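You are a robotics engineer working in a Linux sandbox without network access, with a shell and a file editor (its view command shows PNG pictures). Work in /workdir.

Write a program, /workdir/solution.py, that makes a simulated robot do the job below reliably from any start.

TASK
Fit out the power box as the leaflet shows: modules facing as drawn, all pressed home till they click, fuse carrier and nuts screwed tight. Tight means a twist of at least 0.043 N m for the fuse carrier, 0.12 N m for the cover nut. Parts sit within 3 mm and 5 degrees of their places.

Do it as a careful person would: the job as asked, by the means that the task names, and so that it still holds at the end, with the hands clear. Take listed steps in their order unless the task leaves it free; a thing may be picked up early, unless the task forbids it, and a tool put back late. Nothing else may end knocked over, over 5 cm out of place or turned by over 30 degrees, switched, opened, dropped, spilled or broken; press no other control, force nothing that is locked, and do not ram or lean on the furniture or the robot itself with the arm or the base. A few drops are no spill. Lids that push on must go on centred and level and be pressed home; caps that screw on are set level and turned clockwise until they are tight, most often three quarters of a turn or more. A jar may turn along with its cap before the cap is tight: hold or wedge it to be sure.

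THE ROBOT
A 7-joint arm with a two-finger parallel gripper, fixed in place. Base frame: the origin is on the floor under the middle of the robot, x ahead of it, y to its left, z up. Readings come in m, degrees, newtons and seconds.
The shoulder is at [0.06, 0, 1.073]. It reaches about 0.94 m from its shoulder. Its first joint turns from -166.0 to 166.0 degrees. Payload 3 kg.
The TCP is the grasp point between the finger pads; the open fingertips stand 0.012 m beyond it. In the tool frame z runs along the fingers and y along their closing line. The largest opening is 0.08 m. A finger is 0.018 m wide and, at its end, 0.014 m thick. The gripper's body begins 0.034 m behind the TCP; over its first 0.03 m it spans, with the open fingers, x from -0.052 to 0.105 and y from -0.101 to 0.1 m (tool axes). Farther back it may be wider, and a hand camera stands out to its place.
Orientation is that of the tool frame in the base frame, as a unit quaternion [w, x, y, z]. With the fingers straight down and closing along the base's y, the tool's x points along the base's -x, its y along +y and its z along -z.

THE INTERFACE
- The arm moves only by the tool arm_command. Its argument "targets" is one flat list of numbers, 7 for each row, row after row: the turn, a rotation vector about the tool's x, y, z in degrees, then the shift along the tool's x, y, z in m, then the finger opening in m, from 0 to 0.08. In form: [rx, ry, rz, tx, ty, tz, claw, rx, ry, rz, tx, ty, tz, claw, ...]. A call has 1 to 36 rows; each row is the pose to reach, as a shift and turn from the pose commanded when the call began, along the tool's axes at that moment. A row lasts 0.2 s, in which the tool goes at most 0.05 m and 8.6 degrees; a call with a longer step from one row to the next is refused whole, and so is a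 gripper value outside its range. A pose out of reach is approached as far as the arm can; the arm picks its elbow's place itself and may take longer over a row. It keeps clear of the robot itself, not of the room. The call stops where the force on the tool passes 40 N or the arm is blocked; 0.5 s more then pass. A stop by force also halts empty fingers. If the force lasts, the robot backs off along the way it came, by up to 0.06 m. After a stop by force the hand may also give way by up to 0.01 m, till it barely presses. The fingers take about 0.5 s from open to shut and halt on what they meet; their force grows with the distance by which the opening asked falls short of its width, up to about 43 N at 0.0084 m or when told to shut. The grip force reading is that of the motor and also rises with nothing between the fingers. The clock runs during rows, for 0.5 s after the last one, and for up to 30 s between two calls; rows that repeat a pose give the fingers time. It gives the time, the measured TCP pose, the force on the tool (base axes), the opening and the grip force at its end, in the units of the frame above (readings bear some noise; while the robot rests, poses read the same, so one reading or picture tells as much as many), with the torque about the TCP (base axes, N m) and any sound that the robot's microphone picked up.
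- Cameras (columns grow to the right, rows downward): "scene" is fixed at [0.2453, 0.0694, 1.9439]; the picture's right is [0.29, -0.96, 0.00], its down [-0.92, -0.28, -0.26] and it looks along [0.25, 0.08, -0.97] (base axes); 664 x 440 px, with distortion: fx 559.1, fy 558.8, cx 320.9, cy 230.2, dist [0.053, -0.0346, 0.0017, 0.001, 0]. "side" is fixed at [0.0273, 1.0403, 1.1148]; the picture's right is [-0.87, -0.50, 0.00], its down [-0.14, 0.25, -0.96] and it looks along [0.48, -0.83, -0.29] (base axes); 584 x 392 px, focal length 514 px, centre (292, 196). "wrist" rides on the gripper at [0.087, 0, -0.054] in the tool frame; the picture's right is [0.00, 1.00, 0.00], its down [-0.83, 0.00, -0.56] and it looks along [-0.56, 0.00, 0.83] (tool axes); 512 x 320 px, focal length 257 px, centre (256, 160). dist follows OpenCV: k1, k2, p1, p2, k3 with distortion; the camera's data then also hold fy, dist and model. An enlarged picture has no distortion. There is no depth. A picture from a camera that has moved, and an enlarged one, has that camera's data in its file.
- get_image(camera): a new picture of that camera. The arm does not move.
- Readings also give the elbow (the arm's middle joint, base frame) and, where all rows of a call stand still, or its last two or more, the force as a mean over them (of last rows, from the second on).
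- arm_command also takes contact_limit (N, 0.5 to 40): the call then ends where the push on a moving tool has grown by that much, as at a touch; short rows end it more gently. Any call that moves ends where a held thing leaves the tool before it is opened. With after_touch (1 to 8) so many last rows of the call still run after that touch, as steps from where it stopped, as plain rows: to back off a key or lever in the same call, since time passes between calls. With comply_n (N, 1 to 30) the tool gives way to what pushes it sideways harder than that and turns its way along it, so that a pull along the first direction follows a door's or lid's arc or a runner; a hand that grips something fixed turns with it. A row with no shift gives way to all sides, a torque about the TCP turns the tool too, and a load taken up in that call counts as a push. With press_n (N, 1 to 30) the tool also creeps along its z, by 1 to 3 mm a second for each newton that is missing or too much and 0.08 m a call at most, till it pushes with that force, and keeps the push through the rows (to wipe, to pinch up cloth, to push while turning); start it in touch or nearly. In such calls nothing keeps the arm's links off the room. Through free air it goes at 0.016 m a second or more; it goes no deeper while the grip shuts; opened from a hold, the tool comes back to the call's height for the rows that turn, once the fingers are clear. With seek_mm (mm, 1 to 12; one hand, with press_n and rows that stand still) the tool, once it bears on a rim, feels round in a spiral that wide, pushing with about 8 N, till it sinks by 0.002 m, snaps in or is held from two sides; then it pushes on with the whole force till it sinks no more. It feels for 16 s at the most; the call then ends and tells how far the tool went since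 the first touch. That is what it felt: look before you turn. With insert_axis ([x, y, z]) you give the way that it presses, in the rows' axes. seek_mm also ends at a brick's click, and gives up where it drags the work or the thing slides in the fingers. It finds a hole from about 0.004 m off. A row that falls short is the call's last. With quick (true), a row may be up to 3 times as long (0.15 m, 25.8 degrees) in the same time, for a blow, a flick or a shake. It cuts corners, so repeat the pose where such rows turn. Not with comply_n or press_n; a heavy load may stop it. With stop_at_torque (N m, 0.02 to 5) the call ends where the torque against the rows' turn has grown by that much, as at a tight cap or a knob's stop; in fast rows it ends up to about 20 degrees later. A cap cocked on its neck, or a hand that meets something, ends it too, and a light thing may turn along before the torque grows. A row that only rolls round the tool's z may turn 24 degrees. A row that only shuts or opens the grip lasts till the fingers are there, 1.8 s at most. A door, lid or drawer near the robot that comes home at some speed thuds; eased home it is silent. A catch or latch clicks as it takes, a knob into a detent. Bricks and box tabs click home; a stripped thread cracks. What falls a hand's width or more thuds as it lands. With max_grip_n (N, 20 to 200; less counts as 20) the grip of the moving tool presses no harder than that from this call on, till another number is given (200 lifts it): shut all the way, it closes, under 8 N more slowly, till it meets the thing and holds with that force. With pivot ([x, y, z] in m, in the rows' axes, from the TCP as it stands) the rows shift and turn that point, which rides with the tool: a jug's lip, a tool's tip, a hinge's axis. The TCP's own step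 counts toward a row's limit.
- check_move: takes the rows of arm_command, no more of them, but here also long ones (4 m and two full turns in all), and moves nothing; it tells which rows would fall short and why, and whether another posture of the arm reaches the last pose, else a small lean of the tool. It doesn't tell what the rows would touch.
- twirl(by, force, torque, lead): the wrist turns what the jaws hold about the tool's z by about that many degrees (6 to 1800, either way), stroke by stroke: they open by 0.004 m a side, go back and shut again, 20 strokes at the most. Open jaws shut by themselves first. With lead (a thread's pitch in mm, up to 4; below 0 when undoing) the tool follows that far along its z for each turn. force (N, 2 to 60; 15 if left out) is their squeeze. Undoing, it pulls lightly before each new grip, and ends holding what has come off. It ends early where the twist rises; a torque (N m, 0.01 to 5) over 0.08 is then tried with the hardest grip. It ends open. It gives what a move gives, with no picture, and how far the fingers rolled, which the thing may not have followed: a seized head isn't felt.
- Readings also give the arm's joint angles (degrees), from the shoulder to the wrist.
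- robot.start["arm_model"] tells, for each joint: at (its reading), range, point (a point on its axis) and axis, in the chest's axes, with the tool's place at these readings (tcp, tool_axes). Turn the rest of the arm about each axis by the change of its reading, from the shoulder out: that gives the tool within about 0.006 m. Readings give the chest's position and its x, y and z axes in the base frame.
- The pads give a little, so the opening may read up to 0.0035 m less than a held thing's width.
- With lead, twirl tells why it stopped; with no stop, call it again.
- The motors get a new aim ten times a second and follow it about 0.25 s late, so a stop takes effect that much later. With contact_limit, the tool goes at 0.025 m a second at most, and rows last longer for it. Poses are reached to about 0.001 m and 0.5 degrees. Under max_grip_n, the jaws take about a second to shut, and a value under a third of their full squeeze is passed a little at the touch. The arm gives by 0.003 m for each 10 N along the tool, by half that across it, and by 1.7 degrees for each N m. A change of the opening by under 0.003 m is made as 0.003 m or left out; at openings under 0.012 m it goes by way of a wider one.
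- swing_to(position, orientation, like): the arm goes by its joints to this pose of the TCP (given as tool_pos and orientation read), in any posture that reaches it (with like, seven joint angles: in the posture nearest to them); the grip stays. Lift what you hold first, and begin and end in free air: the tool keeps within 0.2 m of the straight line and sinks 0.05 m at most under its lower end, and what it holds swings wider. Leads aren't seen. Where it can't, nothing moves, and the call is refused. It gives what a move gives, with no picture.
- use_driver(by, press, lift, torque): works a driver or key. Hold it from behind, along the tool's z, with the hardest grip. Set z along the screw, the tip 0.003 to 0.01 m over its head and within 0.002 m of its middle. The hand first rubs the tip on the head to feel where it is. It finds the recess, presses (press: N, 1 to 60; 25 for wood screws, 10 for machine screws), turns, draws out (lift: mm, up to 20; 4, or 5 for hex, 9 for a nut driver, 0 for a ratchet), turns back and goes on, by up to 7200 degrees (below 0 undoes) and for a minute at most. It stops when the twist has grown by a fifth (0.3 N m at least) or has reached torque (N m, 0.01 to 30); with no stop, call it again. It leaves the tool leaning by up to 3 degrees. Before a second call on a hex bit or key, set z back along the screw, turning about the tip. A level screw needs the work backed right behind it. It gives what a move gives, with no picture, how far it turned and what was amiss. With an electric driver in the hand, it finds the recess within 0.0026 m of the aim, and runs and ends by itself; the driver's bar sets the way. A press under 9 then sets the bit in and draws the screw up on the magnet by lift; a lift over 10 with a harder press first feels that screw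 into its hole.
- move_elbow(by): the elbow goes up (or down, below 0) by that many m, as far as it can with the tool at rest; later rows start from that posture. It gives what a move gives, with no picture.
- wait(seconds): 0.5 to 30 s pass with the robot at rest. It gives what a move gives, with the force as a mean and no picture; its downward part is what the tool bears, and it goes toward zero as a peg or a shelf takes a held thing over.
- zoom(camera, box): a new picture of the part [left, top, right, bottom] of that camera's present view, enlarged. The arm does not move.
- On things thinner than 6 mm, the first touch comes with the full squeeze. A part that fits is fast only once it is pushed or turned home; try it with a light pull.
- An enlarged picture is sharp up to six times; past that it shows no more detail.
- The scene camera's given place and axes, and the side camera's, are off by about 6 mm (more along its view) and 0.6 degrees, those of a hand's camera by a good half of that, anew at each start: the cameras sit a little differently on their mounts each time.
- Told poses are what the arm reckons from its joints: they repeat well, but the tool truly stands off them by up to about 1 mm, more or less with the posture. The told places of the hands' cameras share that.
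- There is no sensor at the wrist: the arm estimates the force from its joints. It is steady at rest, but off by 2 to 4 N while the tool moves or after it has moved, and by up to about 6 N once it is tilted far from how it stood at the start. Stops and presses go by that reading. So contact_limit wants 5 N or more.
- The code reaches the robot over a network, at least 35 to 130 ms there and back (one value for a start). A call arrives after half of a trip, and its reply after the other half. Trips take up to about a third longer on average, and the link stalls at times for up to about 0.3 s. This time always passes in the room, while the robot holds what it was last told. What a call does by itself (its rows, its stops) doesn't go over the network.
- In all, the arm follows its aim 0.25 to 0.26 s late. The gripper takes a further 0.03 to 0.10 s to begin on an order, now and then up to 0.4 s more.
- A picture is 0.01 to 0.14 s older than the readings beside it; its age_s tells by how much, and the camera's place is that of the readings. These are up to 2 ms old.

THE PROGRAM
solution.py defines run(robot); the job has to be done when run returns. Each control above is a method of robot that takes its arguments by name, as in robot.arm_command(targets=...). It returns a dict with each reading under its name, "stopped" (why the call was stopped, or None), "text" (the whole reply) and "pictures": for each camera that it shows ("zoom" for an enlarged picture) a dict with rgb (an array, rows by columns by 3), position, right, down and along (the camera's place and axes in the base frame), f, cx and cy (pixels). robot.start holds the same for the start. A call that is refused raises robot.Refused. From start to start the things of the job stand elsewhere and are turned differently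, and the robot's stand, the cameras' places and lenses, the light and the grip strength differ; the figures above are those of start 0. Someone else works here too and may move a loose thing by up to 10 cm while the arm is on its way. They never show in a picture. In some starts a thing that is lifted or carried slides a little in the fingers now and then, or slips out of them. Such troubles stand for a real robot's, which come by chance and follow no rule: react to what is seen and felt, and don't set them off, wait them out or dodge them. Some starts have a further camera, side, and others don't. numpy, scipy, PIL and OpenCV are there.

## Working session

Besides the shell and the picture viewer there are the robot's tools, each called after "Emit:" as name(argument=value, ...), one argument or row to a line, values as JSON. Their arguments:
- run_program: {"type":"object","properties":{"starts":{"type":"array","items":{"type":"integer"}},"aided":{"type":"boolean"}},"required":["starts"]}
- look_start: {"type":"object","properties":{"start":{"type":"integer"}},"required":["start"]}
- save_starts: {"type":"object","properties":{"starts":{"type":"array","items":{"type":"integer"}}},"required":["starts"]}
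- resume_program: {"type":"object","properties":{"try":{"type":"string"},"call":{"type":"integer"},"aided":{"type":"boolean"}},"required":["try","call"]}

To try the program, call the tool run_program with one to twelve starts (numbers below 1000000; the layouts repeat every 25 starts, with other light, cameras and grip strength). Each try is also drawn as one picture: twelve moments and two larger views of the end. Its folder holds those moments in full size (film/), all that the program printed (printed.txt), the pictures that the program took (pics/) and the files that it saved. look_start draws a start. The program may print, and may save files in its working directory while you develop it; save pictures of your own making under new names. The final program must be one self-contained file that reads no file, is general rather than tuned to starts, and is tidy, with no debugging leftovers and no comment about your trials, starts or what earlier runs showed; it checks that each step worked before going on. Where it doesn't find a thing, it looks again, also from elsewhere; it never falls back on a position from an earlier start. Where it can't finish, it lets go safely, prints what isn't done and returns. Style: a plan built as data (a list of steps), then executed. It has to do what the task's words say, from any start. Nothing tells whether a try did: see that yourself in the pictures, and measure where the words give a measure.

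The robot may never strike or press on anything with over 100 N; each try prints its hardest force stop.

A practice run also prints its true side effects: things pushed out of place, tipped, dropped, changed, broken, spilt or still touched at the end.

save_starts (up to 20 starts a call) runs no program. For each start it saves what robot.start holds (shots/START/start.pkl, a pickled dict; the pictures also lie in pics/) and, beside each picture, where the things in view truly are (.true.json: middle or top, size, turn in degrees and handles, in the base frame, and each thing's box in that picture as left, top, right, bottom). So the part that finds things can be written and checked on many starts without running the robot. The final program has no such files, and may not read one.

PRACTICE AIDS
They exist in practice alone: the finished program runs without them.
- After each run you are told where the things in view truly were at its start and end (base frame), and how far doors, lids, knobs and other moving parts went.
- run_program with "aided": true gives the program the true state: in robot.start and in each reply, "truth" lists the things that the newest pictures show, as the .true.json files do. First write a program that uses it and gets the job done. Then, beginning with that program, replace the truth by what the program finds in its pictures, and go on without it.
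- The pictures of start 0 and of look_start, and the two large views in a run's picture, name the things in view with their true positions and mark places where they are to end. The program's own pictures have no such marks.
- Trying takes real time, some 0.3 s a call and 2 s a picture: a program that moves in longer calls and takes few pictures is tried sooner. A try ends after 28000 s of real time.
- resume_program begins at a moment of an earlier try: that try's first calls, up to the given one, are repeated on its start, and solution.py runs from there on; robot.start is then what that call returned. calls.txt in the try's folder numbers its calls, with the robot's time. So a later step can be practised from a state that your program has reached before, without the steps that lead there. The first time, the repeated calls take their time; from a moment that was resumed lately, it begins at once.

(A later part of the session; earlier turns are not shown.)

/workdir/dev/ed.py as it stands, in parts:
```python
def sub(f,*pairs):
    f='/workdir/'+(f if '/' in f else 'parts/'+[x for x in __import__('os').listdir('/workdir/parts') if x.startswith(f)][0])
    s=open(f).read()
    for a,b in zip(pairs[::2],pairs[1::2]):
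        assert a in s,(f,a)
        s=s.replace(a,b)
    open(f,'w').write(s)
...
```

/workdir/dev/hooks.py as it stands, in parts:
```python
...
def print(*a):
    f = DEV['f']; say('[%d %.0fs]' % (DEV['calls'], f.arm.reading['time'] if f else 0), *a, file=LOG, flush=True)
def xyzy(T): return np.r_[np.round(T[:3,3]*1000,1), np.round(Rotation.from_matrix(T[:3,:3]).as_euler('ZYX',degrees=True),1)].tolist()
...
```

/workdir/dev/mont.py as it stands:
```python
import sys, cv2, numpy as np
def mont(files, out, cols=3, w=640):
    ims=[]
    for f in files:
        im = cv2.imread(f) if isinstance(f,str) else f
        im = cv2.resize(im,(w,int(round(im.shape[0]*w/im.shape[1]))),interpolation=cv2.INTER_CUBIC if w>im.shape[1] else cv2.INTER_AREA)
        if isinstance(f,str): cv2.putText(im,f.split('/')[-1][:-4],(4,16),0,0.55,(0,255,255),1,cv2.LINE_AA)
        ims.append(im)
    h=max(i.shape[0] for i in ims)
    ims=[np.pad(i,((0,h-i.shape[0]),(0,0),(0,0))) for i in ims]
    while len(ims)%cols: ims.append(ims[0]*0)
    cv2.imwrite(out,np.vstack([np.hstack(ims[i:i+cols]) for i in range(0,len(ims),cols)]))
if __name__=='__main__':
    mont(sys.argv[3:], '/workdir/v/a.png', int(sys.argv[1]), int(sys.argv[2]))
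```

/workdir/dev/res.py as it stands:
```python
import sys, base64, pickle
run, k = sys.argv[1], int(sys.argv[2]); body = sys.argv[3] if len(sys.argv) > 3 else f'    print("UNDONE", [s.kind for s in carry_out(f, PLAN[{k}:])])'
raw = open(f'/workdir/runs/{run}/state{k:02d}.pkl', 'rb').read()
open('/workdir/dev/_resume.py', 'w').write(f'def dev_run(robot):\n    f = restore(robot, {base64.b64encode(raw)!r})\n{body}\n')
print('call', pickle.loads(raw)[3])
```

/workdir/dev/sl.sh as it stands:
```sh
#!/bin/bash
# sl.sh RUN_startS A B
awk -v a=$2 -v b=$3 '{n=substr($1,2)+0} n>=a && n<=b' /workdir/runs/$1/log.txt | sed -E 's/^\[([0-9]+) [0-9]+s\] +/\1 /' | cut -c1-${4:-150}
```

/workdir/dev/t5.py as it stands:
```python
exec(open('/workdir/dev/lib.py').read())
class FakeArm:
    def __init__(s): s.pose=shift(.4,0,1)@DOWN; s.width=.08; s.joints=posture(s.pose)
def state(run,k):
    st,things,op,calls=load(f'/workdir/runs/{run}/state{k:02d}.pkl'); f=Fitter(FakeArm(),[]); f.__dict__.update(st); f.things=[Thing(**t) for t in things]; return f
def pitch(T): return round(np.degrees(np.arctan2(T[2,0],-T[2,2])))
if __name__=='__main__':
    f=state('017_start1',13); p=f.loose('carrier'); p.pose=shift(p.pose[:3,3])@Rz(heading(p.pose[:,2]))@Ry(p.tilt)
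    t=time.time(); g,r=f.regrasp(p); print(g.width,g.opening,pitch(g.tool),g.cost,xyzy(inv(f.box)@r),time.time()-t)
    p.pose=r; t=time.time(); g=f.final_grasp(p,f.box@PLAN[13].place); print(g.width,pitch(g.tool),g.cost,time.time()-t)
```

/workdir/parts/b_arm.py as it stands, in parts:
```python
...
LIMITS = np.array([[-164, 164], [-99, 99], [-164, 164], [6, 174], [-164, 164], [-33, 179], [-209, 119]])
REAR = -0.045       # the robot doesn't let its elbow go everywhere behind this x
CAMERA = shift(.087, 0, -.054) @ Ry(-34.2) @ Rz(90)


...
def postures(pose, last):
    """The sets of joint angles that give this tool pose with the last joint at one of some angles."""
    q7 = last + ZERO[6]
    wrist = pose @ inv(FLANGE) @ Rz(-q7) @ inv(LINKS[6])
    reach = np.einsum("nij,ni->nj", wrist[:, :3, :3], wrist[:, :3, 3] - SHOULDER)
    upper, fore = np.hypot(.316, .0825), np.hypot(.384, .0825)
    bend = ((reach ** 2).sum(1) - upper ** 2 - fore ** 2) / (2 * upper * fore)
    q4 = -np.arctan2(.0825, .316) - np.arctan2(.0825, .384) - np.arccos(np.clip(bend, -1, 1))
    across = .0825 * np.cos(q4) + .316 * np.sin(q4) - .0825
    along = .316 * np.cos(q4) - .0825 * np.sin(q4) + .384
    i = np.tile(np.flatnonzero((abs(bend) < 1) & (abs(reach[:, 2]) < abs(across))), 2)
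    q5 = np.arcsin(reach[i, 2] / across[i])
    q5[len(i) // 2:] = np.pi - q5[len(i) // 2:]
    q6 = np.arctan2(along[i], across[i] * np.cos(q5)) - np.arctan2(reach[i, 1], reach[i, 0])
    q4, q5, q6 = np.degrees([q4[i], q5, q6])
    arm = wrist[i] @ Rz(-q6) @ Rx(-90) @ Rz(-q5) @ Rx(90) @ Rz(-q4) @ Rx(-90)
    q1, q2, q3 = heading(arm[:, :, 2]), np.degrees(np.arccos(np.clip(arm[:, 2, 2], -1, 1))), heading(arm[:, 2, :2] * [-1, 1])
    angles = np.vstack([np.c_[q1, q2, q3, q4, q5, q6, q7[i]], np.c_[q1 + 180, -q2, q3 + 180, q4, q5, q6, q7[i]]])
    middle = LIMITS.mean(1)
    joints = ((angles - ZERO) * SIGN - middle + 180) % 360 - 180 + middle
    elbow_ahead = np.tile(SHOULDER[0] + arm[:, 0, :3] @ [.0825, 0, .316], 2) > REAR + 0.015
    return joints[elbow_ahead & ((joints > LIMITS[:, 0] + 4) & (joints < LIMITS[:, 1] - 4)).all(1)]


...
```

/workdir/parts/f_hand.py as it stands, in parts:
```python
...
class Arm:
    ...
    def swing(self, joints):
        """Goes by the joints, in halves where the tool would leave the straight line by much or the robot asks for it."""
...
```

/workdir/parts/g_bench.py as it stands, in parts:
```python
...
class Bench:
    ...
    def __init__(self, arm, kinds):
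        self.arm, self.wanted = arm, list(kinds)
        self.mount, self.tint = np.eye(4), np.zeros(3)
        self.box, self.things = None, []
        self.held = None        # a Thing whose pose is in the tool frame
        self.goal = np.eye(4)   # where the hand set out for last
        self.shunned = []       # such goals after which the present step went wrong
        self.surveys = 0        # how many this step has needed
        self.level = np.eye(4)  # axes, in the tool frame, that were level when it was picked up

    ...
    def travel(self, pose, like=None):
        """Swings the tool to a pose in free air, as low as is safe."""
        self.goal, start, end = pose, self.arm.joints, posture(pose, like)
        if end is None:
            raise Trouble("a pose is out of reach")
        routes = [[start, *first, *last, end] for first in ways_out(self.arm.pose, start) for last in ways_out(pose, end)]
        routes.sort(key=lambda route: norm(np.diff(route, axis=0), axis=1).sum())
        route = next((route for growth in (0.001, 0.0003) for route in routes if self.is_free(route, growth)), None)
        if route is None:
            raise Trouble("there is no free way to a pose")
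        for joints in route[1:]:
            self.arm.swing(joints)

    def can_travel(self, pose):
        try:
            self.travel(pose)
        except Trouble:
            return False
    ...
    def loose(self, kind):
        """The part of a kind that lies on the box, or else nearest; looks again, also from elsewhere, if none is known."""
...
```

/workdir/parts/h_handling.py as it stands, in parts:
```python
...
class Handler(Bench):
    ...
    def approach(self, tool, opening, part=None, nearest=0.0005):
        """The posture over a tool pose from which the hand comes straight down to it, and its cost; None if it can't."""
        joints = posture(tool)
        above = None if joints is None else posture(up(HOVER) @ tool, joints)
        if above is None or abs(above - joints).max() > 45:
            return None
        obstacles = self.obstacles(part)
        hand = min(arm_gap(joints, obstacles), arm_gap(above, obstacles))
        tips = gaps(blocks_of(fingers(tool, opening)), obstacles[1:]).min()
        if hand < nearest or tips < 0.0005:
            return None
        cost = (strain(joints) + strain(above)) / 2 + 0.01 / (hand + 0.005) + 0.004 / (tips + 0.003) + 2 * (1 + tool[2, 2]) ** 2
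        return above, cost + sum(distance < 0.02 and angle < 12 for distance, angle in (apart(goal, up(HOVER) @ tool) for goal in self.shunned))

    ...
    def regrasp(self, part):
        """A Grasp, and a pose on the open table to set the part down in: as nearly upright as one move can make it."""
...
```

```bash
cd /workdir && grep -H "SWING FAILED" runs/02[4-9]*/log.txt runs/03*/log.txt | grep -v 032_start54 | cut -c1-250
```

```text
runs/024_start0/log.txt:[443 720s]      SWING FAILED [ 136.    42.1  -95.2  145.8    3.2    8.9 -125.3] [ 149.9   40.8 -107.1  151.8   12.7   13.3 -136. ] swing_to was refused: it found no way there; nothing moved
runs/024_start0/log.txt:[443 720s]      SWING FAILED [ 122.1   45.6  -81.7  139.8    4.     4.7 -122.6] [ 149.9   40.8 -107.1  151.8   12.7   13.3 -136. ] swing_to was refused: it found no way there; nothing moved
runs/024_start0/log.txt:[443 720s]      SWING FAILED [  94.6   52.1  -55.5  127.5    3.2   -3.7 -115.5] [ 149.9   40.8 -107.1  151.8   12.7   13.3 -136. ] swing_to was refused: it found no way there; nothing moved
runs/024_start0/log.txt:[445 721s]      SWING FAILED [ 136.2   42.1  -95.3  145.9    3.2    8.9 -125.3] [ 147.2   44.3 -108.   146.1    4.9   16.9 -131.4] swing_to was refused: it found no way there; nothing moved
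runs/024_start0/log.txt:[445 721s]      SWING FAILED [ 136.2   42.1  -95.3  145.9    3.2    8.9 -125.3] [ 158.1   46.5 -120.7  146.2    6.7   24.9 -137.5] swing_to was refused: it found no way there; nothing moved
runs/024_start14/log.txt:[328 542s]      SWING FAILED [ 34.4  27.3   3.4 113.6  -2.6  39.2 -87.9] [ 47.9  22.2 -18.5 122.5   7.9  38.1   5. ] the hand was stopped: the held thing left the tool; the commanded pose is now the measured one
runs/024_start14/log.txt:[328 542s]      SWING FAILED [ 34.4  27.3   3.4 113.6  -2.6  39.2 -87.9] [ 61.5  17.1 -40.3 131.3  18.4  37.   98. ] the hand was stopped: the held thing left the tool; the commanded pose is now the measured one
runs/024_start14/log.txt:[508 846s]      SWING FAILED [ 26.8  43.3   0.4  88.5  -0.4  48.5 -33.4] [ 44.7  26.6   1.3 118.4  -0.8  35.3 -29.5] the hand was stopped: the held thing left the tool; the commanded pose is now the measured one
runs/024_start14/log.txt:[734 1230s]      SWING FAILED [134.7  37.5 -79.  140.6  14.8  33.9  58.3] [142.9  39.4 -85.9 142.8  15.1  30.2  59.4] swing_to was refused: it found no way there; nothing moved
runs/024_start14/log.txt:[734 1230s]      SWING FAILED [134.7  37.5 -79.  140.6  14.8  33.9  58.3] [151.2  41.2 -92.9 145.   15.4  26.5  60.5] swing_to was refused: it found no way there; nothing moved
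runs/024_start14/log.txt:[734 1230s]      SWING FAILED [118.3  34.2 -65.1 136.3  15.1  41.3  55.4] [151.2  41.2 -92.9 145.   15.4  26.5  60.5] swing_to was refused: it found no way there; nothing moved
runs/024_start14/log.txt:[734 1230s]      SWING FAILED [ 87.4  29.2 -39.  127.6  18.4  56.4  47.7] [151.2  41.2 -92.9 145.   15.4  26.5  60.5] swing_to was refused: it found no way there; nothing moved
runs/024_start14/log.txt:[734 1230s]      SWING FAILED [ 28.8  19.4   9.9 109.7  24.7  87.6  32.2] [151.2  41.2 -92.9 145.   15.4  26.5  60.5] swing_to was refused: it found no way there; nothing moved
runs/024_start14/log.txt:[785 1316s]      SWING FAILED [-11.5  32.8   6.1 110.9  49.8  28.8  79.2] [ 32.3  27.1   5.6 117.6  39.   46.3  53. ] the hand was stopped: the held thing left the tool; the commanded pose is now the measured one
runs/024_start14/log.txt:[822 1383s]      SWING FAILED [ 130.4   59.2 -109.2  135.    20.    43.2   44. ] [ 137.7   63.6 -117.1  136.3   19.    40.6   42.5] swing_to was refused: it found no way there; nothing moved
runs/024_start14/log.txt:[822 1383s]      SWING FAILED [ 123.2   54.6 -101.5  133.4   20.8   46.3   45.7] [ 137.7   63.6 -117.1  136.3   19.    40.6   42.5] swing_to was refused: it found no way there; nothing moved
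runs/024_start14/log.txt:[822 1383s]      SWING FAILED [108.7  45.2 -85.8 130.9  22.4  51.4  49.1] [ 137.7   63.6 -117.1  136.3   19.    40.6   42.5] swing_to was refused: it found no way there; nothing moved
runs/024_start14/log.txt:[822 1383s]      SWING FAILED [ 80.   28.1 -54.9 125.8  27.1  62.3  54.9] [ 137.7   63.6 -117.1  136.3   19.    40.6   42.5] swing_to was refused: it found no way there; nothing moved
runs/024_start14/log.txt:[822 1383s]      SWING FAILED [ 21.9  -7.7   8.  115.6  34.9  83.3  67.6] [ 137.7   63.6 -117.1  136.3   19.    40.6   42.5] swing_to was refused: it found no way there; nothing moved
runs/024_start23/log.txt:[506 835s]      SWING FAILED [133.6  38.1 -81.2 138.8  13.   36.5  55.2] [148.2  40.5 -94.  144.9  14.8  27.   60.5] swing_to was refused: it found no way there; nothing moved
runs/024_start23/log.txt:[506 835s]      SWING FAILED [119.2  35.7 -68.5 133.1  11.3  45.1  50.1] [148.2  40.5 -94.  144.9  14.8  27.   60.5] swing_to was refused: it found no way there; nothing moved
runs/024_start23/log.txt:[506 835s]      SWING FAILED [ 91.6  32.4 -44.4 121.5  10.7  63.3  37.7] [148.2  40.5 -94.  144.9  14.8  27.   60.5] swing_to was refused: it found no way there; nothing moved
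runs/024_start23/log.txt:[506 835s]      SWING FAILED [ 38.   26.    1.9  97.8   9.6 100.4  12.5] [148.2  40.5 -94.  144.9  14.8  27.   60.5] swing_to was refused: it found no way there; nothing moved
runs/024_start23/log.txt:[618 1014s]      SWING FAILED [ 126.2   59.3 -109.8  135.7   22.7   41.8   41.6] [ 136.1   63.8 -117.6  136.9   21.5   39.4   39.5] swing_to was refused: it found no way there; nothing moved
runs/024_start23/log.txt:[618 1014s]      SWING FAILED [ 116.9   54.5 -102.2  134.6   23.4   44.2   43.7] [ 136.1   63.8 -117.6  136.9   21.5   39.4   39.5] swing_to was refused: it found no way there; nothing moved
runs/024_start23/log.txt:[618 1014s]      SWING FAILED [ 98.2  44.6 -86.8 132.5  24.   48.6  49. ] [ 136.1   63.8 -117.6  136.9   21.5   39.4   39.5] swing_to was refused: it found no way there; nothing moved
runs/024_start23/log.txt:[618 1014s]      SWING FAILED [ 60.2  25.5 -56.1 128.   26.9  58.4  58. ] [ 136.1   63.8 -117.6  136.9   21.5   39.4   39.5] swing_to was refused: it found no way there; nothing moved
runs/024_start23/log.txt:[618 1014s]      SWING FAILED [-12.3 -10.1   1.6 118.7  35.4  78.5  73.9] [ 136.1   63.8 -117.6  136.9   21.5   39.4   39.5] swing_to was refused: it found no way there; nothing moved
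runs/024_start24/log.txt:[579 987s]      SWING FAILED [ 122.7   61.  -109.8  136.1   22.6   41.3   27.8] [ 133.    65.2 -117.3  138.1   26.4   37.6   33.5] swing_to was refused: it found no way there; nothing moved
runs/024_start24/log.txt:[579 987s]      SWING FAILED [ 112.8   55.9 -102.5  134.3   18.3   44.4   22.6] [ 133.    65.2 -117.3  138.1   26.4   37.6   33.5] swing_to was refused: it found no way there; nothing moved
runs/024_start24/log.txt:[579 987s]      SWING FAILED [ 92.6  46.6 -87.7 130.6  10.2  51.3  11.9] [ 133.    65.2 -117.3  138.1   26.4   37.6   33.5] swing_to was refused: it found no way there; nothing moved
runs/024_start24/log.txt:[579 987s]      SWING FAILED [ 52.3  29.8 -58.3 123.2  -3.8  64.8 -11.1] [ 133.    65.2 -117.3  138.1   26.4   37.6   33.5] swing_to was refused: it found no way there; nothing moved
runs/024_start24/log.txt:[579 987s]      SWING FAILED [-24.7  -2.5  -3.2 108.6 -30.2  91.6 -57.9] [ 133.    65.2 -117.3  138.1   26.4   37.6   33.5] swing_to was refused: it found no way there; nothing moved
runs/024_start24/log.txt:[612 1045s]      SWING FAILED [120.3  56.1 -89.4 141.9  26.7  32.8  35.7] [ 132.6   63.6 -102.8  147.7   32.5   23.8   39.5] swing_to was refused: it found no way there; nothing moved
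runs/024_start24/log.txt:[612 1045s]      SWING FAILED [108.1  49.6 -75.6 136.   21.8  42.1  31.8] [ 132.6   63.6 -102.8  147.7   32.5   23.8   39.5] swing_to was refused: it found no way there; nothing moved
runs/024_start24/log.txt:[612 1045s]      SWING FAILED [ 83.9  38.  -48.7 123.7  14.1  61.5  21.8] [ 132.6   63.6 -102.8  147.7   32.5   23.8   39.5] swing_to was refused: it found no way there; nothing moved
runs/024_start24/log.txt:[612 1045s]      SWING FAILED [ 39.1  15.4   1.4  99.5   0.2 100.1   0.9] [ 132.6   63.6 -102.8  147.7   32.5   23.8   39.5] swing_to was refused: it found no way there; nothing moved
runs/024_start24/log.txt:[647 1102s]      SWING FAILED [120.7  55.6 -89.6 142.2  25.1  32.2  37.1] [ 132.7   63.  -103.1  147.7   30.6   23.7   41. ] swing_to was refused: it found no way there; nothing moved
runs/024_start24/log.txt:[647 1102s]      SWING FAILED [108.4  49.3 -75.9 136.2  20.6  41.7  32.7] [ 132.7   63.  -103.1  147.7   30.6   23.7   41. ] swing_to was refused: it found no way there; nothing moved
runs/024_start24/log.txt:[647 1102s]      SWING FAILED [ 84.3  37.5 -49.1 124.   13.   61.   22.4] [ 132.7   63.  -103.1  147.7   30.6   23.7   41. ] swing_to was refused: it found no way there; nothing moved
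runs/024_start24/log.txt:[647 1102s]      SWING FAILED [ 39.7  15.5   0.9  99.6  -0.1 100.    0.6] [ 132.7   63.  -103.1  147.7   30.6   23.7   41. ] swing_to was refused: it found no way there; nothing moved
runs/024_start24/log.txt:[681 1159s]      SWING FAILED [120.9  55.6 -90.  142.   24.7  32.3  36.9] [ 133.    62.8 -103.1  147.9   30.1   23.2   41. ] swing_to was refused: it found no way there; nothing moved
runs/024_start24/log.txt:[681 1159s]      SWING FAILED [108.9  49.2 -76.6 136.   20.2  41.9  32.2] [ 133.    62.8 -103.1  147.9   30.1   23.2   41. ] swing_to was refused: it found no way there; nothing moved
runs/024_start24/log.txt:[681 1159s]      SWING FAILED [ 85.4  37.6 -50.5 123.9  13.2  61.2  21.5] [ 133.    62.8 -103.1  147.9   30.1   23.2   41. ] swing_to was refused: it found no way there; nothing moved
runs/024_start24/log.txt:[681 1159s]      SWING FAILED [ 41.7  15.6  -1.6  99.5   0.4 100.1  -0.6] [ 133.    62.8 -103.1  147.9   30.1   23.2   41. ] swing_to was refused: it found no way there; nothing moved
runs/024_start24/log.txt:[715 1216s]      SWING FAILED [120.7  56.1 -89.7 141.8  25.6  33.   36.9] [ 132.8   63.1 -103.1  147.6   30.7   24.    41. ] swing_to was refused: it found no way there; nothing moved
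runs/024_start24/log.txt:[715 1216s]      SWING FAILED [108.4  49.5 -76.  135.7  20.6  42.5  32.9] [ 132.8   63.1 -103.1  147.6   30.7   24.    41. ] swing_to was refused: it found no way there; nothing moved
runs/024_start24/log.txt:[715 1216s]      SWING FAILED [ 84.5  37.8 -49.4 123.7  13.4  61.5  22.4] [ 132.8   63.1 -103.1  147.6   30.7   24.    41. ] swing_to was refused: it found no way there; nothing moved
runs/024_start24/log.txt:[715 1216s]      SWING FAILED [ 40.   15.5   0.5  99.4   0.1 100.2   0.8] [ 132.8   63.1 -103.1  147.6   30.7   24.    41. ] swing_to was refused: it found no way there; nothing moved
runs/024_start24/log.txt:[749 1272s]      SWING FAILED [120.3  55.8 -89.4 141.8  24.5  32.9  37.2] [ 132.9   62.7 -103.3  147.7   30.    23.7   41. ] swing_to was refused: it found no way there; nothing moved
runs/024_start24/log.txt:[749 1272s]      SWING FAILED [107.7  49.1 -75.4 135.8  19.7  42.3  32.7] [ 132.9   62.7 -103.3  147.7   30.    23.7   41. ] swing_to was refused: it found no way there; nothing moved
runs/024_start24/log.txt:[749 1272s]      SWING FAILED [ 83.   37.7 -47.7 123.8  12.5  61.4  22.3] [ 132.9   62.7 -103.3  147.7   30.    23.7   41. ] swing_to was refused: it found no way there; nothing moved
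runs/024_start24/log.txt:[749 1272s]      SWING FAILED [ 36.8  15.5   4.3  99.5  -0.7 100.1   0.8] [ 132.9   62.7 -103.3  147.7   30.    23.7   41. ] swing_to was refused: it found no way there; nothing moved
runs/024_start3/log.txt:[254 404s]      SWING FAILED [135.8  41.1 -72.2 138.   17.9  12.3  50. ] [146.6  39.4 -81.7 143.4  20.3  14.4  47. ] swing_to was refused: it found no way there; nothing moved
runs/024_start3/log.txt:[254 404s]      SWING FAILED [135.8  41.1 -72.2 138.   17.9  12.3  50. ] [157.4  37.7 -91.3 148.7  22.8  16.5  44. ] swing_to was refused: it found no way there; nothing moved
runs/024_start3/log.txt:[254 404s]      SWING FAILED [114.5  45.6 -52.9 127.2  16.3   7.7  53.7] [157.4  37.7 -91.3 148.7  22.8  16.5  44. ] swing_to was refused: it found no way there; nothing moved
runs/024_start9/log.txt:[577 903s]      SWING FAILED [ 69.2  23.    6.1 120.8  -4.   36.4 -86.8] [ 65.8  21.   -7.6 122.6   3.7  37.4  -4.1] the hand was stopped: the held thing left the tool; the commanded pose is now the measured one
runs/024_start9/log.txt:[577 903s]      SWING FAILED [ 69.2  23.    6.1 120.8  -4.   36.4 -86.8] [ 62.5  19.1 -21.3 124.3  11.3  38.4  78.5] the hand was stopped: the held thing left the tool; the commanded pose is now the measured one
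runs/025_start24/log.txt:[71 238s]      SWING FAILED [-56.2 -65.7  50.4 119.2  49.4 103.6  95.2] [-50.2 -62.9  42.8 120.4  43.9 102.4  80.5] swing_to was refused: it found no way there; nothing moved
runs/025_start24/log.txt:[71 238s]      SWING FAILED [-67.3 -73.6  57.4 117.2  58.7 109.6 107.2] [-50.2 -62.9  42.8 120.4  43.9 102.4  80.5] swing_to was refused: it found no way there; nothing moved
runs/025_start24/log.txt:[71 238s]      SWING FAILED [-67.3 -73.6  57.4 117.2  58.7 109.6 107.2] [-33.  -52.1  28.2 123.5  29.1  95.2  53.9] swing_to was refused: it found no way there; nothing moved
runs/025_start24/log.txt:[71 238s]      SWING FAILED [-67.3 -73.6  57.4 117.2  58.7 109.6 107.2] [  1.3 -30.7  -1.  129.9  -0.5  80.8   0.5] swing_to was refused: it found no way there; nothing moved
runs/026_start4/log.txt:[164 265s]      SWING FAILED [-47.   41.6  87.  161.  -87.6  38.8  61.9] [ -59.1   51.2   95.3  164.4 -102.1   41.2   69.5] swing_to was refused: it found no way there; nothing moved
runs/026_start4/log.txt:[164 265s]      SWING FAILED [-35.1  35.2  78.4 157.5 -74.   39.1  53.7] [ -59.1   51.2   95.3  164.4 -102.1   41.2   69.5] swing_to was refused: it found no way there; nothing moved
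runs/026_start4/log.txt:[164 265s]      SWING FAILED [-12.   24.   62.2 150.2 -49.1  41.4  39.5] [ -59.1   51.2   95.3  164.4 -102.1   41.2   69.5] swing_to was refused: it found no way there; nothing moved
runs/026_start4/log.txt:[164 265s]      SWING FAILED [ 32.1   0.3  31.9 135.1   0.1  44.6  12.3] [ -59.1   51.2   95.3  164.4 -102.1   41.2   69.5] swing_to was refused: it found no way there; nothing moved
runs/026_start8/log.txt:[106 193s]      SWING FAILED [ 52.7  27.6 -11.4 113.3   9.1  41.9  17.4] [ 86.6  36.5 -29.9  99.6  22.6  50.5  92. ] the hand was stopped: the held thing left the tool; the commanded pose is now the measured one
runs/026_start8/log.txt:[106 193s]      SWING FAILED [ 22.9  19.3   2.8 126.9  -1.7  33.5 -58.5] [ 86.6  36.5 -29.9  99.6  22.6  50.5  92. ] the hand was stopped: the held thing left the tool; the commanded pose is now the measured one
runs/026_start8/log.txt:[755 1353s]      SWING FAILED [ 76.6  23.1   7.5 120.9  -5.2  36.  -55.9] [ 86.3  31.6 -30.4 103.6  20.1  50.6  92. ] the hand was stopped: the held thing left the tool; the commanded pose is now the measured one
runs/027_start4/log.txt:[155 251s]      SWING FAILED [ 79.6  37.9   5.4 102.8 107.9  10.4  56.5] [ 80.9  37.7   9.4 101.4  71.5  32.6 -33. ] the hand was stopped: the held thing left the tool; the commanded pose is now the measured one
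runs/027_start4/log.txt:[155 251s]      SWING FAILED [ 79.6  37.9   5.4 102.8 107.9  10.4  56.5] [  82.2   37.4   13.4  100.1   35.    54.9 -122.5] the hand was stopped: the held thing left the tool; the commanded pose is now the measured one
runs/029_start20/log.txt:[82 146s]      SWING FAILED [ 21.9  16.6   3.  131.4  -2.   32.    1. ] [ 89.1  19.5 -30.8 125.8  15.9  38.8  92. ] the hand was stopped: the held thing left the tool; the commanded pose is now the measured one
runs/030_start42/log.txt:[327 556s]      SWING FAILED [ 61.7  24.6   5.  118.1  -3.5  37.5 -57.5] [ 64.2  18.9 -21.5 124.5  11.3  38.4  80. ] the hand was stopped: the held thing left the tool; the commanded pose is now the measured one
runs/030_start43/log.txt:[453 761s]      SWING FAILED [ 64.3  14.4   2.7 134.9  -1.1  30.9  31. ] [ 34.6  18.6   1.1 123.2  -0.9  38.3 -98.5] the hand was stopped: the held thing left the tool; the commanded pose is now the measured one
runs/030_start43/log.txt:[596 992s]      SWING FAILED [ 70.6  64.5   1.3  53.6   5.7  47.9 -25.6] [ 75.4  25.7  -9.2 125.  -12.6  17.3  42.5] the hand was stopped: the held thing left the tool; the commanded pose is now the measured one
runs/030_start46/log.txt:[82 137s]      SWING FAILED [  14.1    8.1   24.8  145.6    6.    51.  -166.3] [ 13.6  25.7  15.7 118.5  19.6  69.9 -66.4] the hand was stopped: the held thing left the tool; the commanded pose is now the measured one
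runs/030_start46/log.txt:[82 137s]      SWING FAILED [  14.1    8.1   24.8  145.6    6.    51.  -166.3] [13.1 43.2  6.5 91.5 33.1 88.8 33.5] the hand was stopped: the held thing left the tool; the commanded pose is now the measured one
runs/030_start46/log.txt:[241 426s]      SWING FAILED [77.2 57.8  4.2 59.6 -0.5 77.1 13.1] [ 26.9  29.1   2.6 111.1   6.8  53.1  23. ] the hand was stopped: the held thing left the tool; the commanded pose is now the measured one
runs/030_start46/log.txt:[788 1340s]      SWING FAILED [ 76.9  23.7   3.9 119.6  -2.6  36.8 -58.2] [ 68.9  11.6 -22.  135.1   7.8  34.3  86. ] the hand was stopped: the held thing left the tool; the commanded pose is now the measured one
runs/030_start48/log.txt:[221 393s]      SWING FAILED [-10.7  17.6 -23.3 131.8  12.4  32.7  81.8] [ -0.2  22.5 -11.5 120.3   6.2  38.2   1.4] the hand was stopped: the held thing left the tool; the commanded pose is now the measured one
runs/030_start48/log.txt:[221 393s]      SWING FAILED [-10.7  17.6 -23.3 131.8  12.4  32.7  81.8] [ 10.3  27.4   0.3 108.8  -0.1  43.6 -79. ] the hand was stopped: the held thing left the tool; the commanded pose is now the measured one
runs/030_start52/log.txt:[71 125s]      SWING FAILED [-11.1  12.3  -7.5 139.5 -16.4  38.7 -37. ] [ 35.4  16.8  -3.8 132.5 -18.5  39.6 -43. ] the hand was stopped: the held thing left the tool; the commanded pose is now the measured one
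runs/032_start61/log.txt:[430 738s]      SWING FAILED [   8.3   29.9   16.1  112.4   14.8   54.8 -136.7] [ 29.2  35.9   3.7 103.2  -8.7  71.2 -85.3] the hand was stopped: the held thing left the tool; the commanded pose is now the measured one
runs/032_start61/log.txt:[430 738s]      SWING FAILED [   8.3   29.9   16.1  112.4   14.8   54.8 -136.7] [ 50.   42.   -8.7  94.1 -32.3  87.6 -34. ] the hand was stopped: the held thing left the tool; the commanded pose is now the measured one
runs/032_start63/log.txt:[328 525s]      SWING FAILED [ 89.9  58.4   0.2  60.9  -0.2  60.7 -35.5] [ 76.4  30.7  -0.8 111.    0.7  38.4  29. ] the hand was stopped: the held thing left the tool; the commanded pose is now the measured one
```

```bash
cd /workdir && ls runs/032_start54 | head -20; head -5 runs/032_start54/calls.txt | cut -c1-300; grep -c swing_to runs/032_start54/calls.txt; cat dev/lib.py | head -40
```

```text
calls.txt
film
film.png
log.txt
o0016_saw.jpg
o0017_saw.jpg
o0018_saw.jpg
o0019_saw.jpg
o0020_saw.jpg
o0021_saw.jpg
o0022_saw.jpg
o0023_saw.jpg
o0026_saw.jpg
o0027_saw.jpg
o0028_saw.jpg
o0029_saw.jpg
o0030_saw.jpg
o0031_saw.jpg
o0032_saw.jpg
o0033_saw.jpg
1 2.9 s swing_to
2 2.9 s get_image
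3 5.3 s swing_to
4 5.3 s zoom
5 7.5 s swing_to
130
import glob, json, pickle, sys, time, os
for f in sorted(glob.glob('/workdir/parts/*.py')): exec(compile(open(f).read(), f, 'exec'))
sys.path.insert(0,'/workdir/dev')
from mont import mont
np.set_printoptions(suppress=True, linewidth=200, precision=3)
def load(f): return pickle.load(open(f,'rb'))
def draw(view, items, scale=1, screens=(), text=''):
    im = cv2.resize(np.uint8(view.rgb[:,:,::-1]), None, fx=scale, fy=scale, interpolation=cv2.INTER_CUBIC)
    for solids, pose in items:
        px = outline(solids, pose, view, screens)[1]
        for p in (px+0.5)*scale-0.5: cv2.circle(im, tuple(np.round(p*16).astype(int)), 16, (255,0,255), -1, cv2.LINE_AA, 4)
    cv2.putText(im,text,(4,24),0,.9,(0,255,255),2)
    return im
def xyzy(T): return np.r_[np.round(T[:3,3]*1000,1), np.round(Rotation.from_matrix(T[:3,:3]).as_euler('ZYX',degrees=True),1)].tolist()
def short(n): return {'cover plate':'cover','dimmer knob':'knob','lamp lens':'lens'}.get(n,n.replace(' module',''))
```

```bash
cd /workdir && cat dev/ed.py && cat mk.sh && python - <<'E'
exec(open('dev/ed.py').read())
sub('b_', '''REAR = -0.045       # the robot doesn't let its elbow go everywhere behind this x
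''', '''REAR = -0.045       # the robot doesn't let its elbow go everywhere behind this x
FOLD = 158          # with the elbow bent farther, the wrist comes too near to the shoulder
''')
sub('b_', "return joints[elbow_ahead & ((joints", "return joints[elbow_ahead & (joints[:, 3] < FOLD) & ((joints")
sub('g_', '''        self.surveys = 0        # how many this step has needed
''', '''        self.refused = []       # postures that the robot would not swing to
        self.surveys = 0        # how many this step has needed
''')
sub('g_', '''        for joints in route[1:]:
            self.arm.swing(joints)
''', '''        try:
            for joints in route[1:]:
                self.arm.swing(joints)
        except Refusal:
            self.refused.append(end)
            raise
''')
sub('h_', '''        if above is None or abs(above - joints).max() > 45:
''', '''        if above is None or abs(above - joints).max() > 45 or any(abs(above - other).max() < 12 for other in self.refused):
''')
E
cat > dev/t20.py <<'E'
exec(open('/workdir/dev/t5.py').read().split("if __name__")[0])
f=state('032_start54',8); p=f.loose('lamp'); print(xyzy(p.pose))
t=time.time(); g,r=f.regrasp(p); print(g.width,pitch(g.tool),g.cost,g.above.round(),xyzy(inv(f.box)@r),time.time()-t)
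E
OMP_NUM_THREADS=1 python dev/t20.py
```

```text
def sub(f,*pairs):
    f='/workdir/'+(f if '/' in f else 'parts/'+[x for x in __import__('os').listdir('/workdir/parts') if x.startswith(f)][0])
    s=open(f).read()
    for a,b in zip(pairs[::2],pairs[1::2]):
        assert a in s,(f,a)
        s=s.replace(a,b)
    open(f,'w').write(s)
def between(f,a,b,new):
    f='/workdir/'+(f if '/' in f else 'parts/'+[x for x in __import__('os').listdir('/workdir/parts') if x.startswith(f)][0])
    s=open(f).read(); i=s.index(a); j=s.index(b,i+1) if b else len(s)
    open(f,'w').write(s[:i]+new+s[j:])
#!/bin/bash
# mk.sh [extra files...]: development build
cd /workdir; cat parts/*.py dev/hooks.py "$@" > solution.py; python -c "compile(open('solution.py').read(),'s','exec')"
[247.7, 278.4, 751.0, -128.3, 81.0, -0.6]
0.045036682251828254 -25 3.7172460143661135 [ 153.   10.  -83.  158.  149.    3. -128.] [-275.0, -25.0, -25.0, -82.4, -0.0, 0.0] 0.321697473526001
```

```bash
cd /workdir && python dev/res.py 032_start54 8 '    print("UNDONE", [s.kind for s in carry_out(f, PLAN[8:10])])' && ./mk.sh dev/_resume.py; dev/sl.sh 032_start59 0 900 200 | grep -n -i -B3 -A3 "force\|stopp" | head -40
```

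```text
call 289
```

Emit:
resume_program(
  try="032_start54",
  call=289,
)

```text
start 54: the program ran to its end; ended at 587 s after 85 calls; force stops 0; side effects: none; picture: runs/033_start54/film.png
truly, at the start (base frame, m): cover plate middle [0.57, 0.171, 0.753], turned 131.0 degrees; socket module middle [0.187, 0.783, 0.756], turned -34.0 degrees; switch module middle [-0.055, 0.618, 0.75], turned -7.0 degrees; socket module middle [0.281, 0.639, 0.756], turned -109.0 degrees; switch module middle [0.164, 0.699, 0.75], turned 101.0 degrees; dimmer module middle [0.076, 0.763, 0.76], turned 89.0 degrees; fuse module middle [0.201, 0.568, 0.751], turned -32.0 degrees; blank module middle [0.028, 0.56, 0.75], turned -14.0 degrees; main switch module middle [0.104, 0.582, 0.75], turned 163.0 degrees; lamp module middle [0.248, 0.278, 0.751], turned 53.0 degrees; charger module middle [0.188, 0.47, 0.75], turned 23.0 degrees; charger module middle [0.186, 0.357, 0.75], turned -116.0 degrees; data module middle [0.117, 0.424, 0.75], turned 49.0 degrees; data module middle [-0.022, 0.501, 0.75], turned 19.0 degrees; dimmer knob middle [0.358, 0.171, 0.776], turned -135.0 degrees; lamp lens middle [0.39, 0.139, 0.774], turned -135.0 degrees
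truly, at the end (base frame, m): cover plate middle [0.57, 0.171, 0.753], turned 131.0 degrees; socket module middle [0.376, 0.447, 0.781], turned -45.0 degrees; switch module middle [0.352, 0.472, 0.783], turned -45.0 degrees; socket module middle [0.327, 0.496, 0.781], turned -45.0 degrees; switch module middle [0.401, 0.423, 0.783], turned -45.0 degrees; dimmer module middle [0.425, 0.398, 0.786], turned -45.0 degrees; fuse module middle [0.264, 0.449, 0.781], turned 135.0 degrees; blank module middle [0.281, 0.433, 0.781], turned 135.0 degrees; main switch module middle [0.297, 0.417, 0.783], turned -45.0 degrees; lamp module middle [0.313, 0.4, 0.784], turned 135.0 degrees; charger module middle [0.188, 0.47, 0.75], turned 23.0 degrees; charger module middle [0.33, 0.384, 0.781], turned 135.0 degrees; data module middle [0.117, 0.424, 0.75], turned 49.0 degrees; data module middle [-0.022, 0.501, 0.75], turned 19.0 degrees; dimmer knob middle [0.358, 0.171, 0.776], turned -135.0 degrees; lamp lens middle [0.39, 0.139, 0.774], turned -135.0 degrees
```

```bash
cd /workdir && dev/sl.sh 033_start54 0 900 200 | grep -v " saw \|box seen\|in hand" | head -50; cat dev/sl.sh dev/sm.sh; grep -n "stopp\|STOP\|N " runs/032_start59/log.txt | grep -v "twist" | head
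```

```text
289 STEP 8 lamp real 476
294 touch short by -0.1 [ 0.9 -0.1  1. ]
296 picked lamp width 45.0 of 45.0 pitch -25 cost 2.8
301 touch short by 2.7 [-1.8 -2.8 -0.9]
301 ease [-1.8 -2.8 -0.9] [-1.8 -2.8 -0.9] 0.0
303 set down [-275.0, -25.0, -25.0, -82.2, -0.0, 0.0] pitch 57
308 touch short by 0.1 [-0.9  0.3  0. ]
310 picked lamp width 44.1 of 45.0 pitch -0 cost 0.3
316 touch short by 13.4 [-0.6  0.9  2.6]
317 press 15  [-0.2  0.  -8.5] [-0.2 -3.8 12.9]
318 > arm_command  | snap
318 press 22  [-0.1  0.1 -3.9] [-1.5 -4.1 23.2]
320 ease [-1.5 -4.1 23.2] [-2.5 -4.2  9.2] 0.0
323 CONFIRM lamp 5498 (np.True_, np.True_) [ 0.3 -0.  -0.3] [0.1 0.1 0. ]
323 STEP 9 charger real 549
329 touch short by 0.5 [-0.6 -0.8  1.1]
331 picked charger width 45.0 of 45.0 pitch 15 cost 1.4
334 touch short by 4.3 [1.3 1.8 2.2]
334 ease [1.3 1.8 2.2] [1.3 1.8 2.2] 0.0
336 set down [-302.6, -47.0, -34.1, 130.9, 81.0, -0.2] pitch 14
341 touch short by -0.5 [-1.1 -0.5 -0.7]
343 picked charger width 45.0 of 45.0 pitch -25 cost 0.6
346 touch short by 5.2 [ 0.5 -0.1  0.9]
346 ease [ 0.5 -0.1  0.9] [ 0.5 -0.1  0.9] 0.0
348 set down [-300.0, -50.0, -25.0, 11.1, -0.0, -0.0] pitch 55
353 touch short by -0.2 [ 1.7 -1.9  0.1]
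355 picked charger width 44.1 of 45.0 pitch -0 cost 0.2
367 touch short by 13.2 [-0.8 -2.6 -0.7]
368 press 15  [ 0.   0.1 -6.7] [-1.7 -3.7 15.2]
369 > arm_command  | snap
369 press 22  [-0.2  0.1 -5.4] [-1.6 -6.2 19.6]
371 ease [-1.6 -6.2 19.6] [-0.7 -1.2  8.4] 0.0
374 CONFIRM charger 5306 (np.True_, np.True_) [ 0.4 -0.1 -0.2] [-0.1  0.1  0.4]
374 UNDONE []
374 END real 657
#!/bin/bash
# sl.sh RUN_startS A B
awk -v a=$2 -v b=$3 '{n=substr($1,2)+0} n>=a && n<=b' /workdir/runs/$1/log.txt | sed -E 's/^\[([0-9]+) [0-9]+s\] +/\1 /' | cut -c1-${4:-150}
#!/bin/bash
for d in /workdir/runs/$1_*; do echo "== $(basename $d) $(grep -c CONFIRM $d/log.txt) done; $(tail -n 2 $d/log.txt | head -1 | cut -c1-70)"; grep -E "try [0-9]+:|Traceback|Error" $d/log.txt | sed -E 's/^\[([0-9]+) [0-9]+s\]/\1/; s/try [0-9]+: //; s/the hand was stopped: (stopped in row [0-9]+: )?//' | cut -c1-70 | awk '{k=$0; sub(/^[0-9]+ /,"",k); if(k==p){n++} else {if(n>0)printf " (x%d more)",n; printf "%s%s", (NR>1?"; ":""), $0; n=0}; p=k} END{if(n>0)printf " (x%d more)",n; print ""}'; done
```

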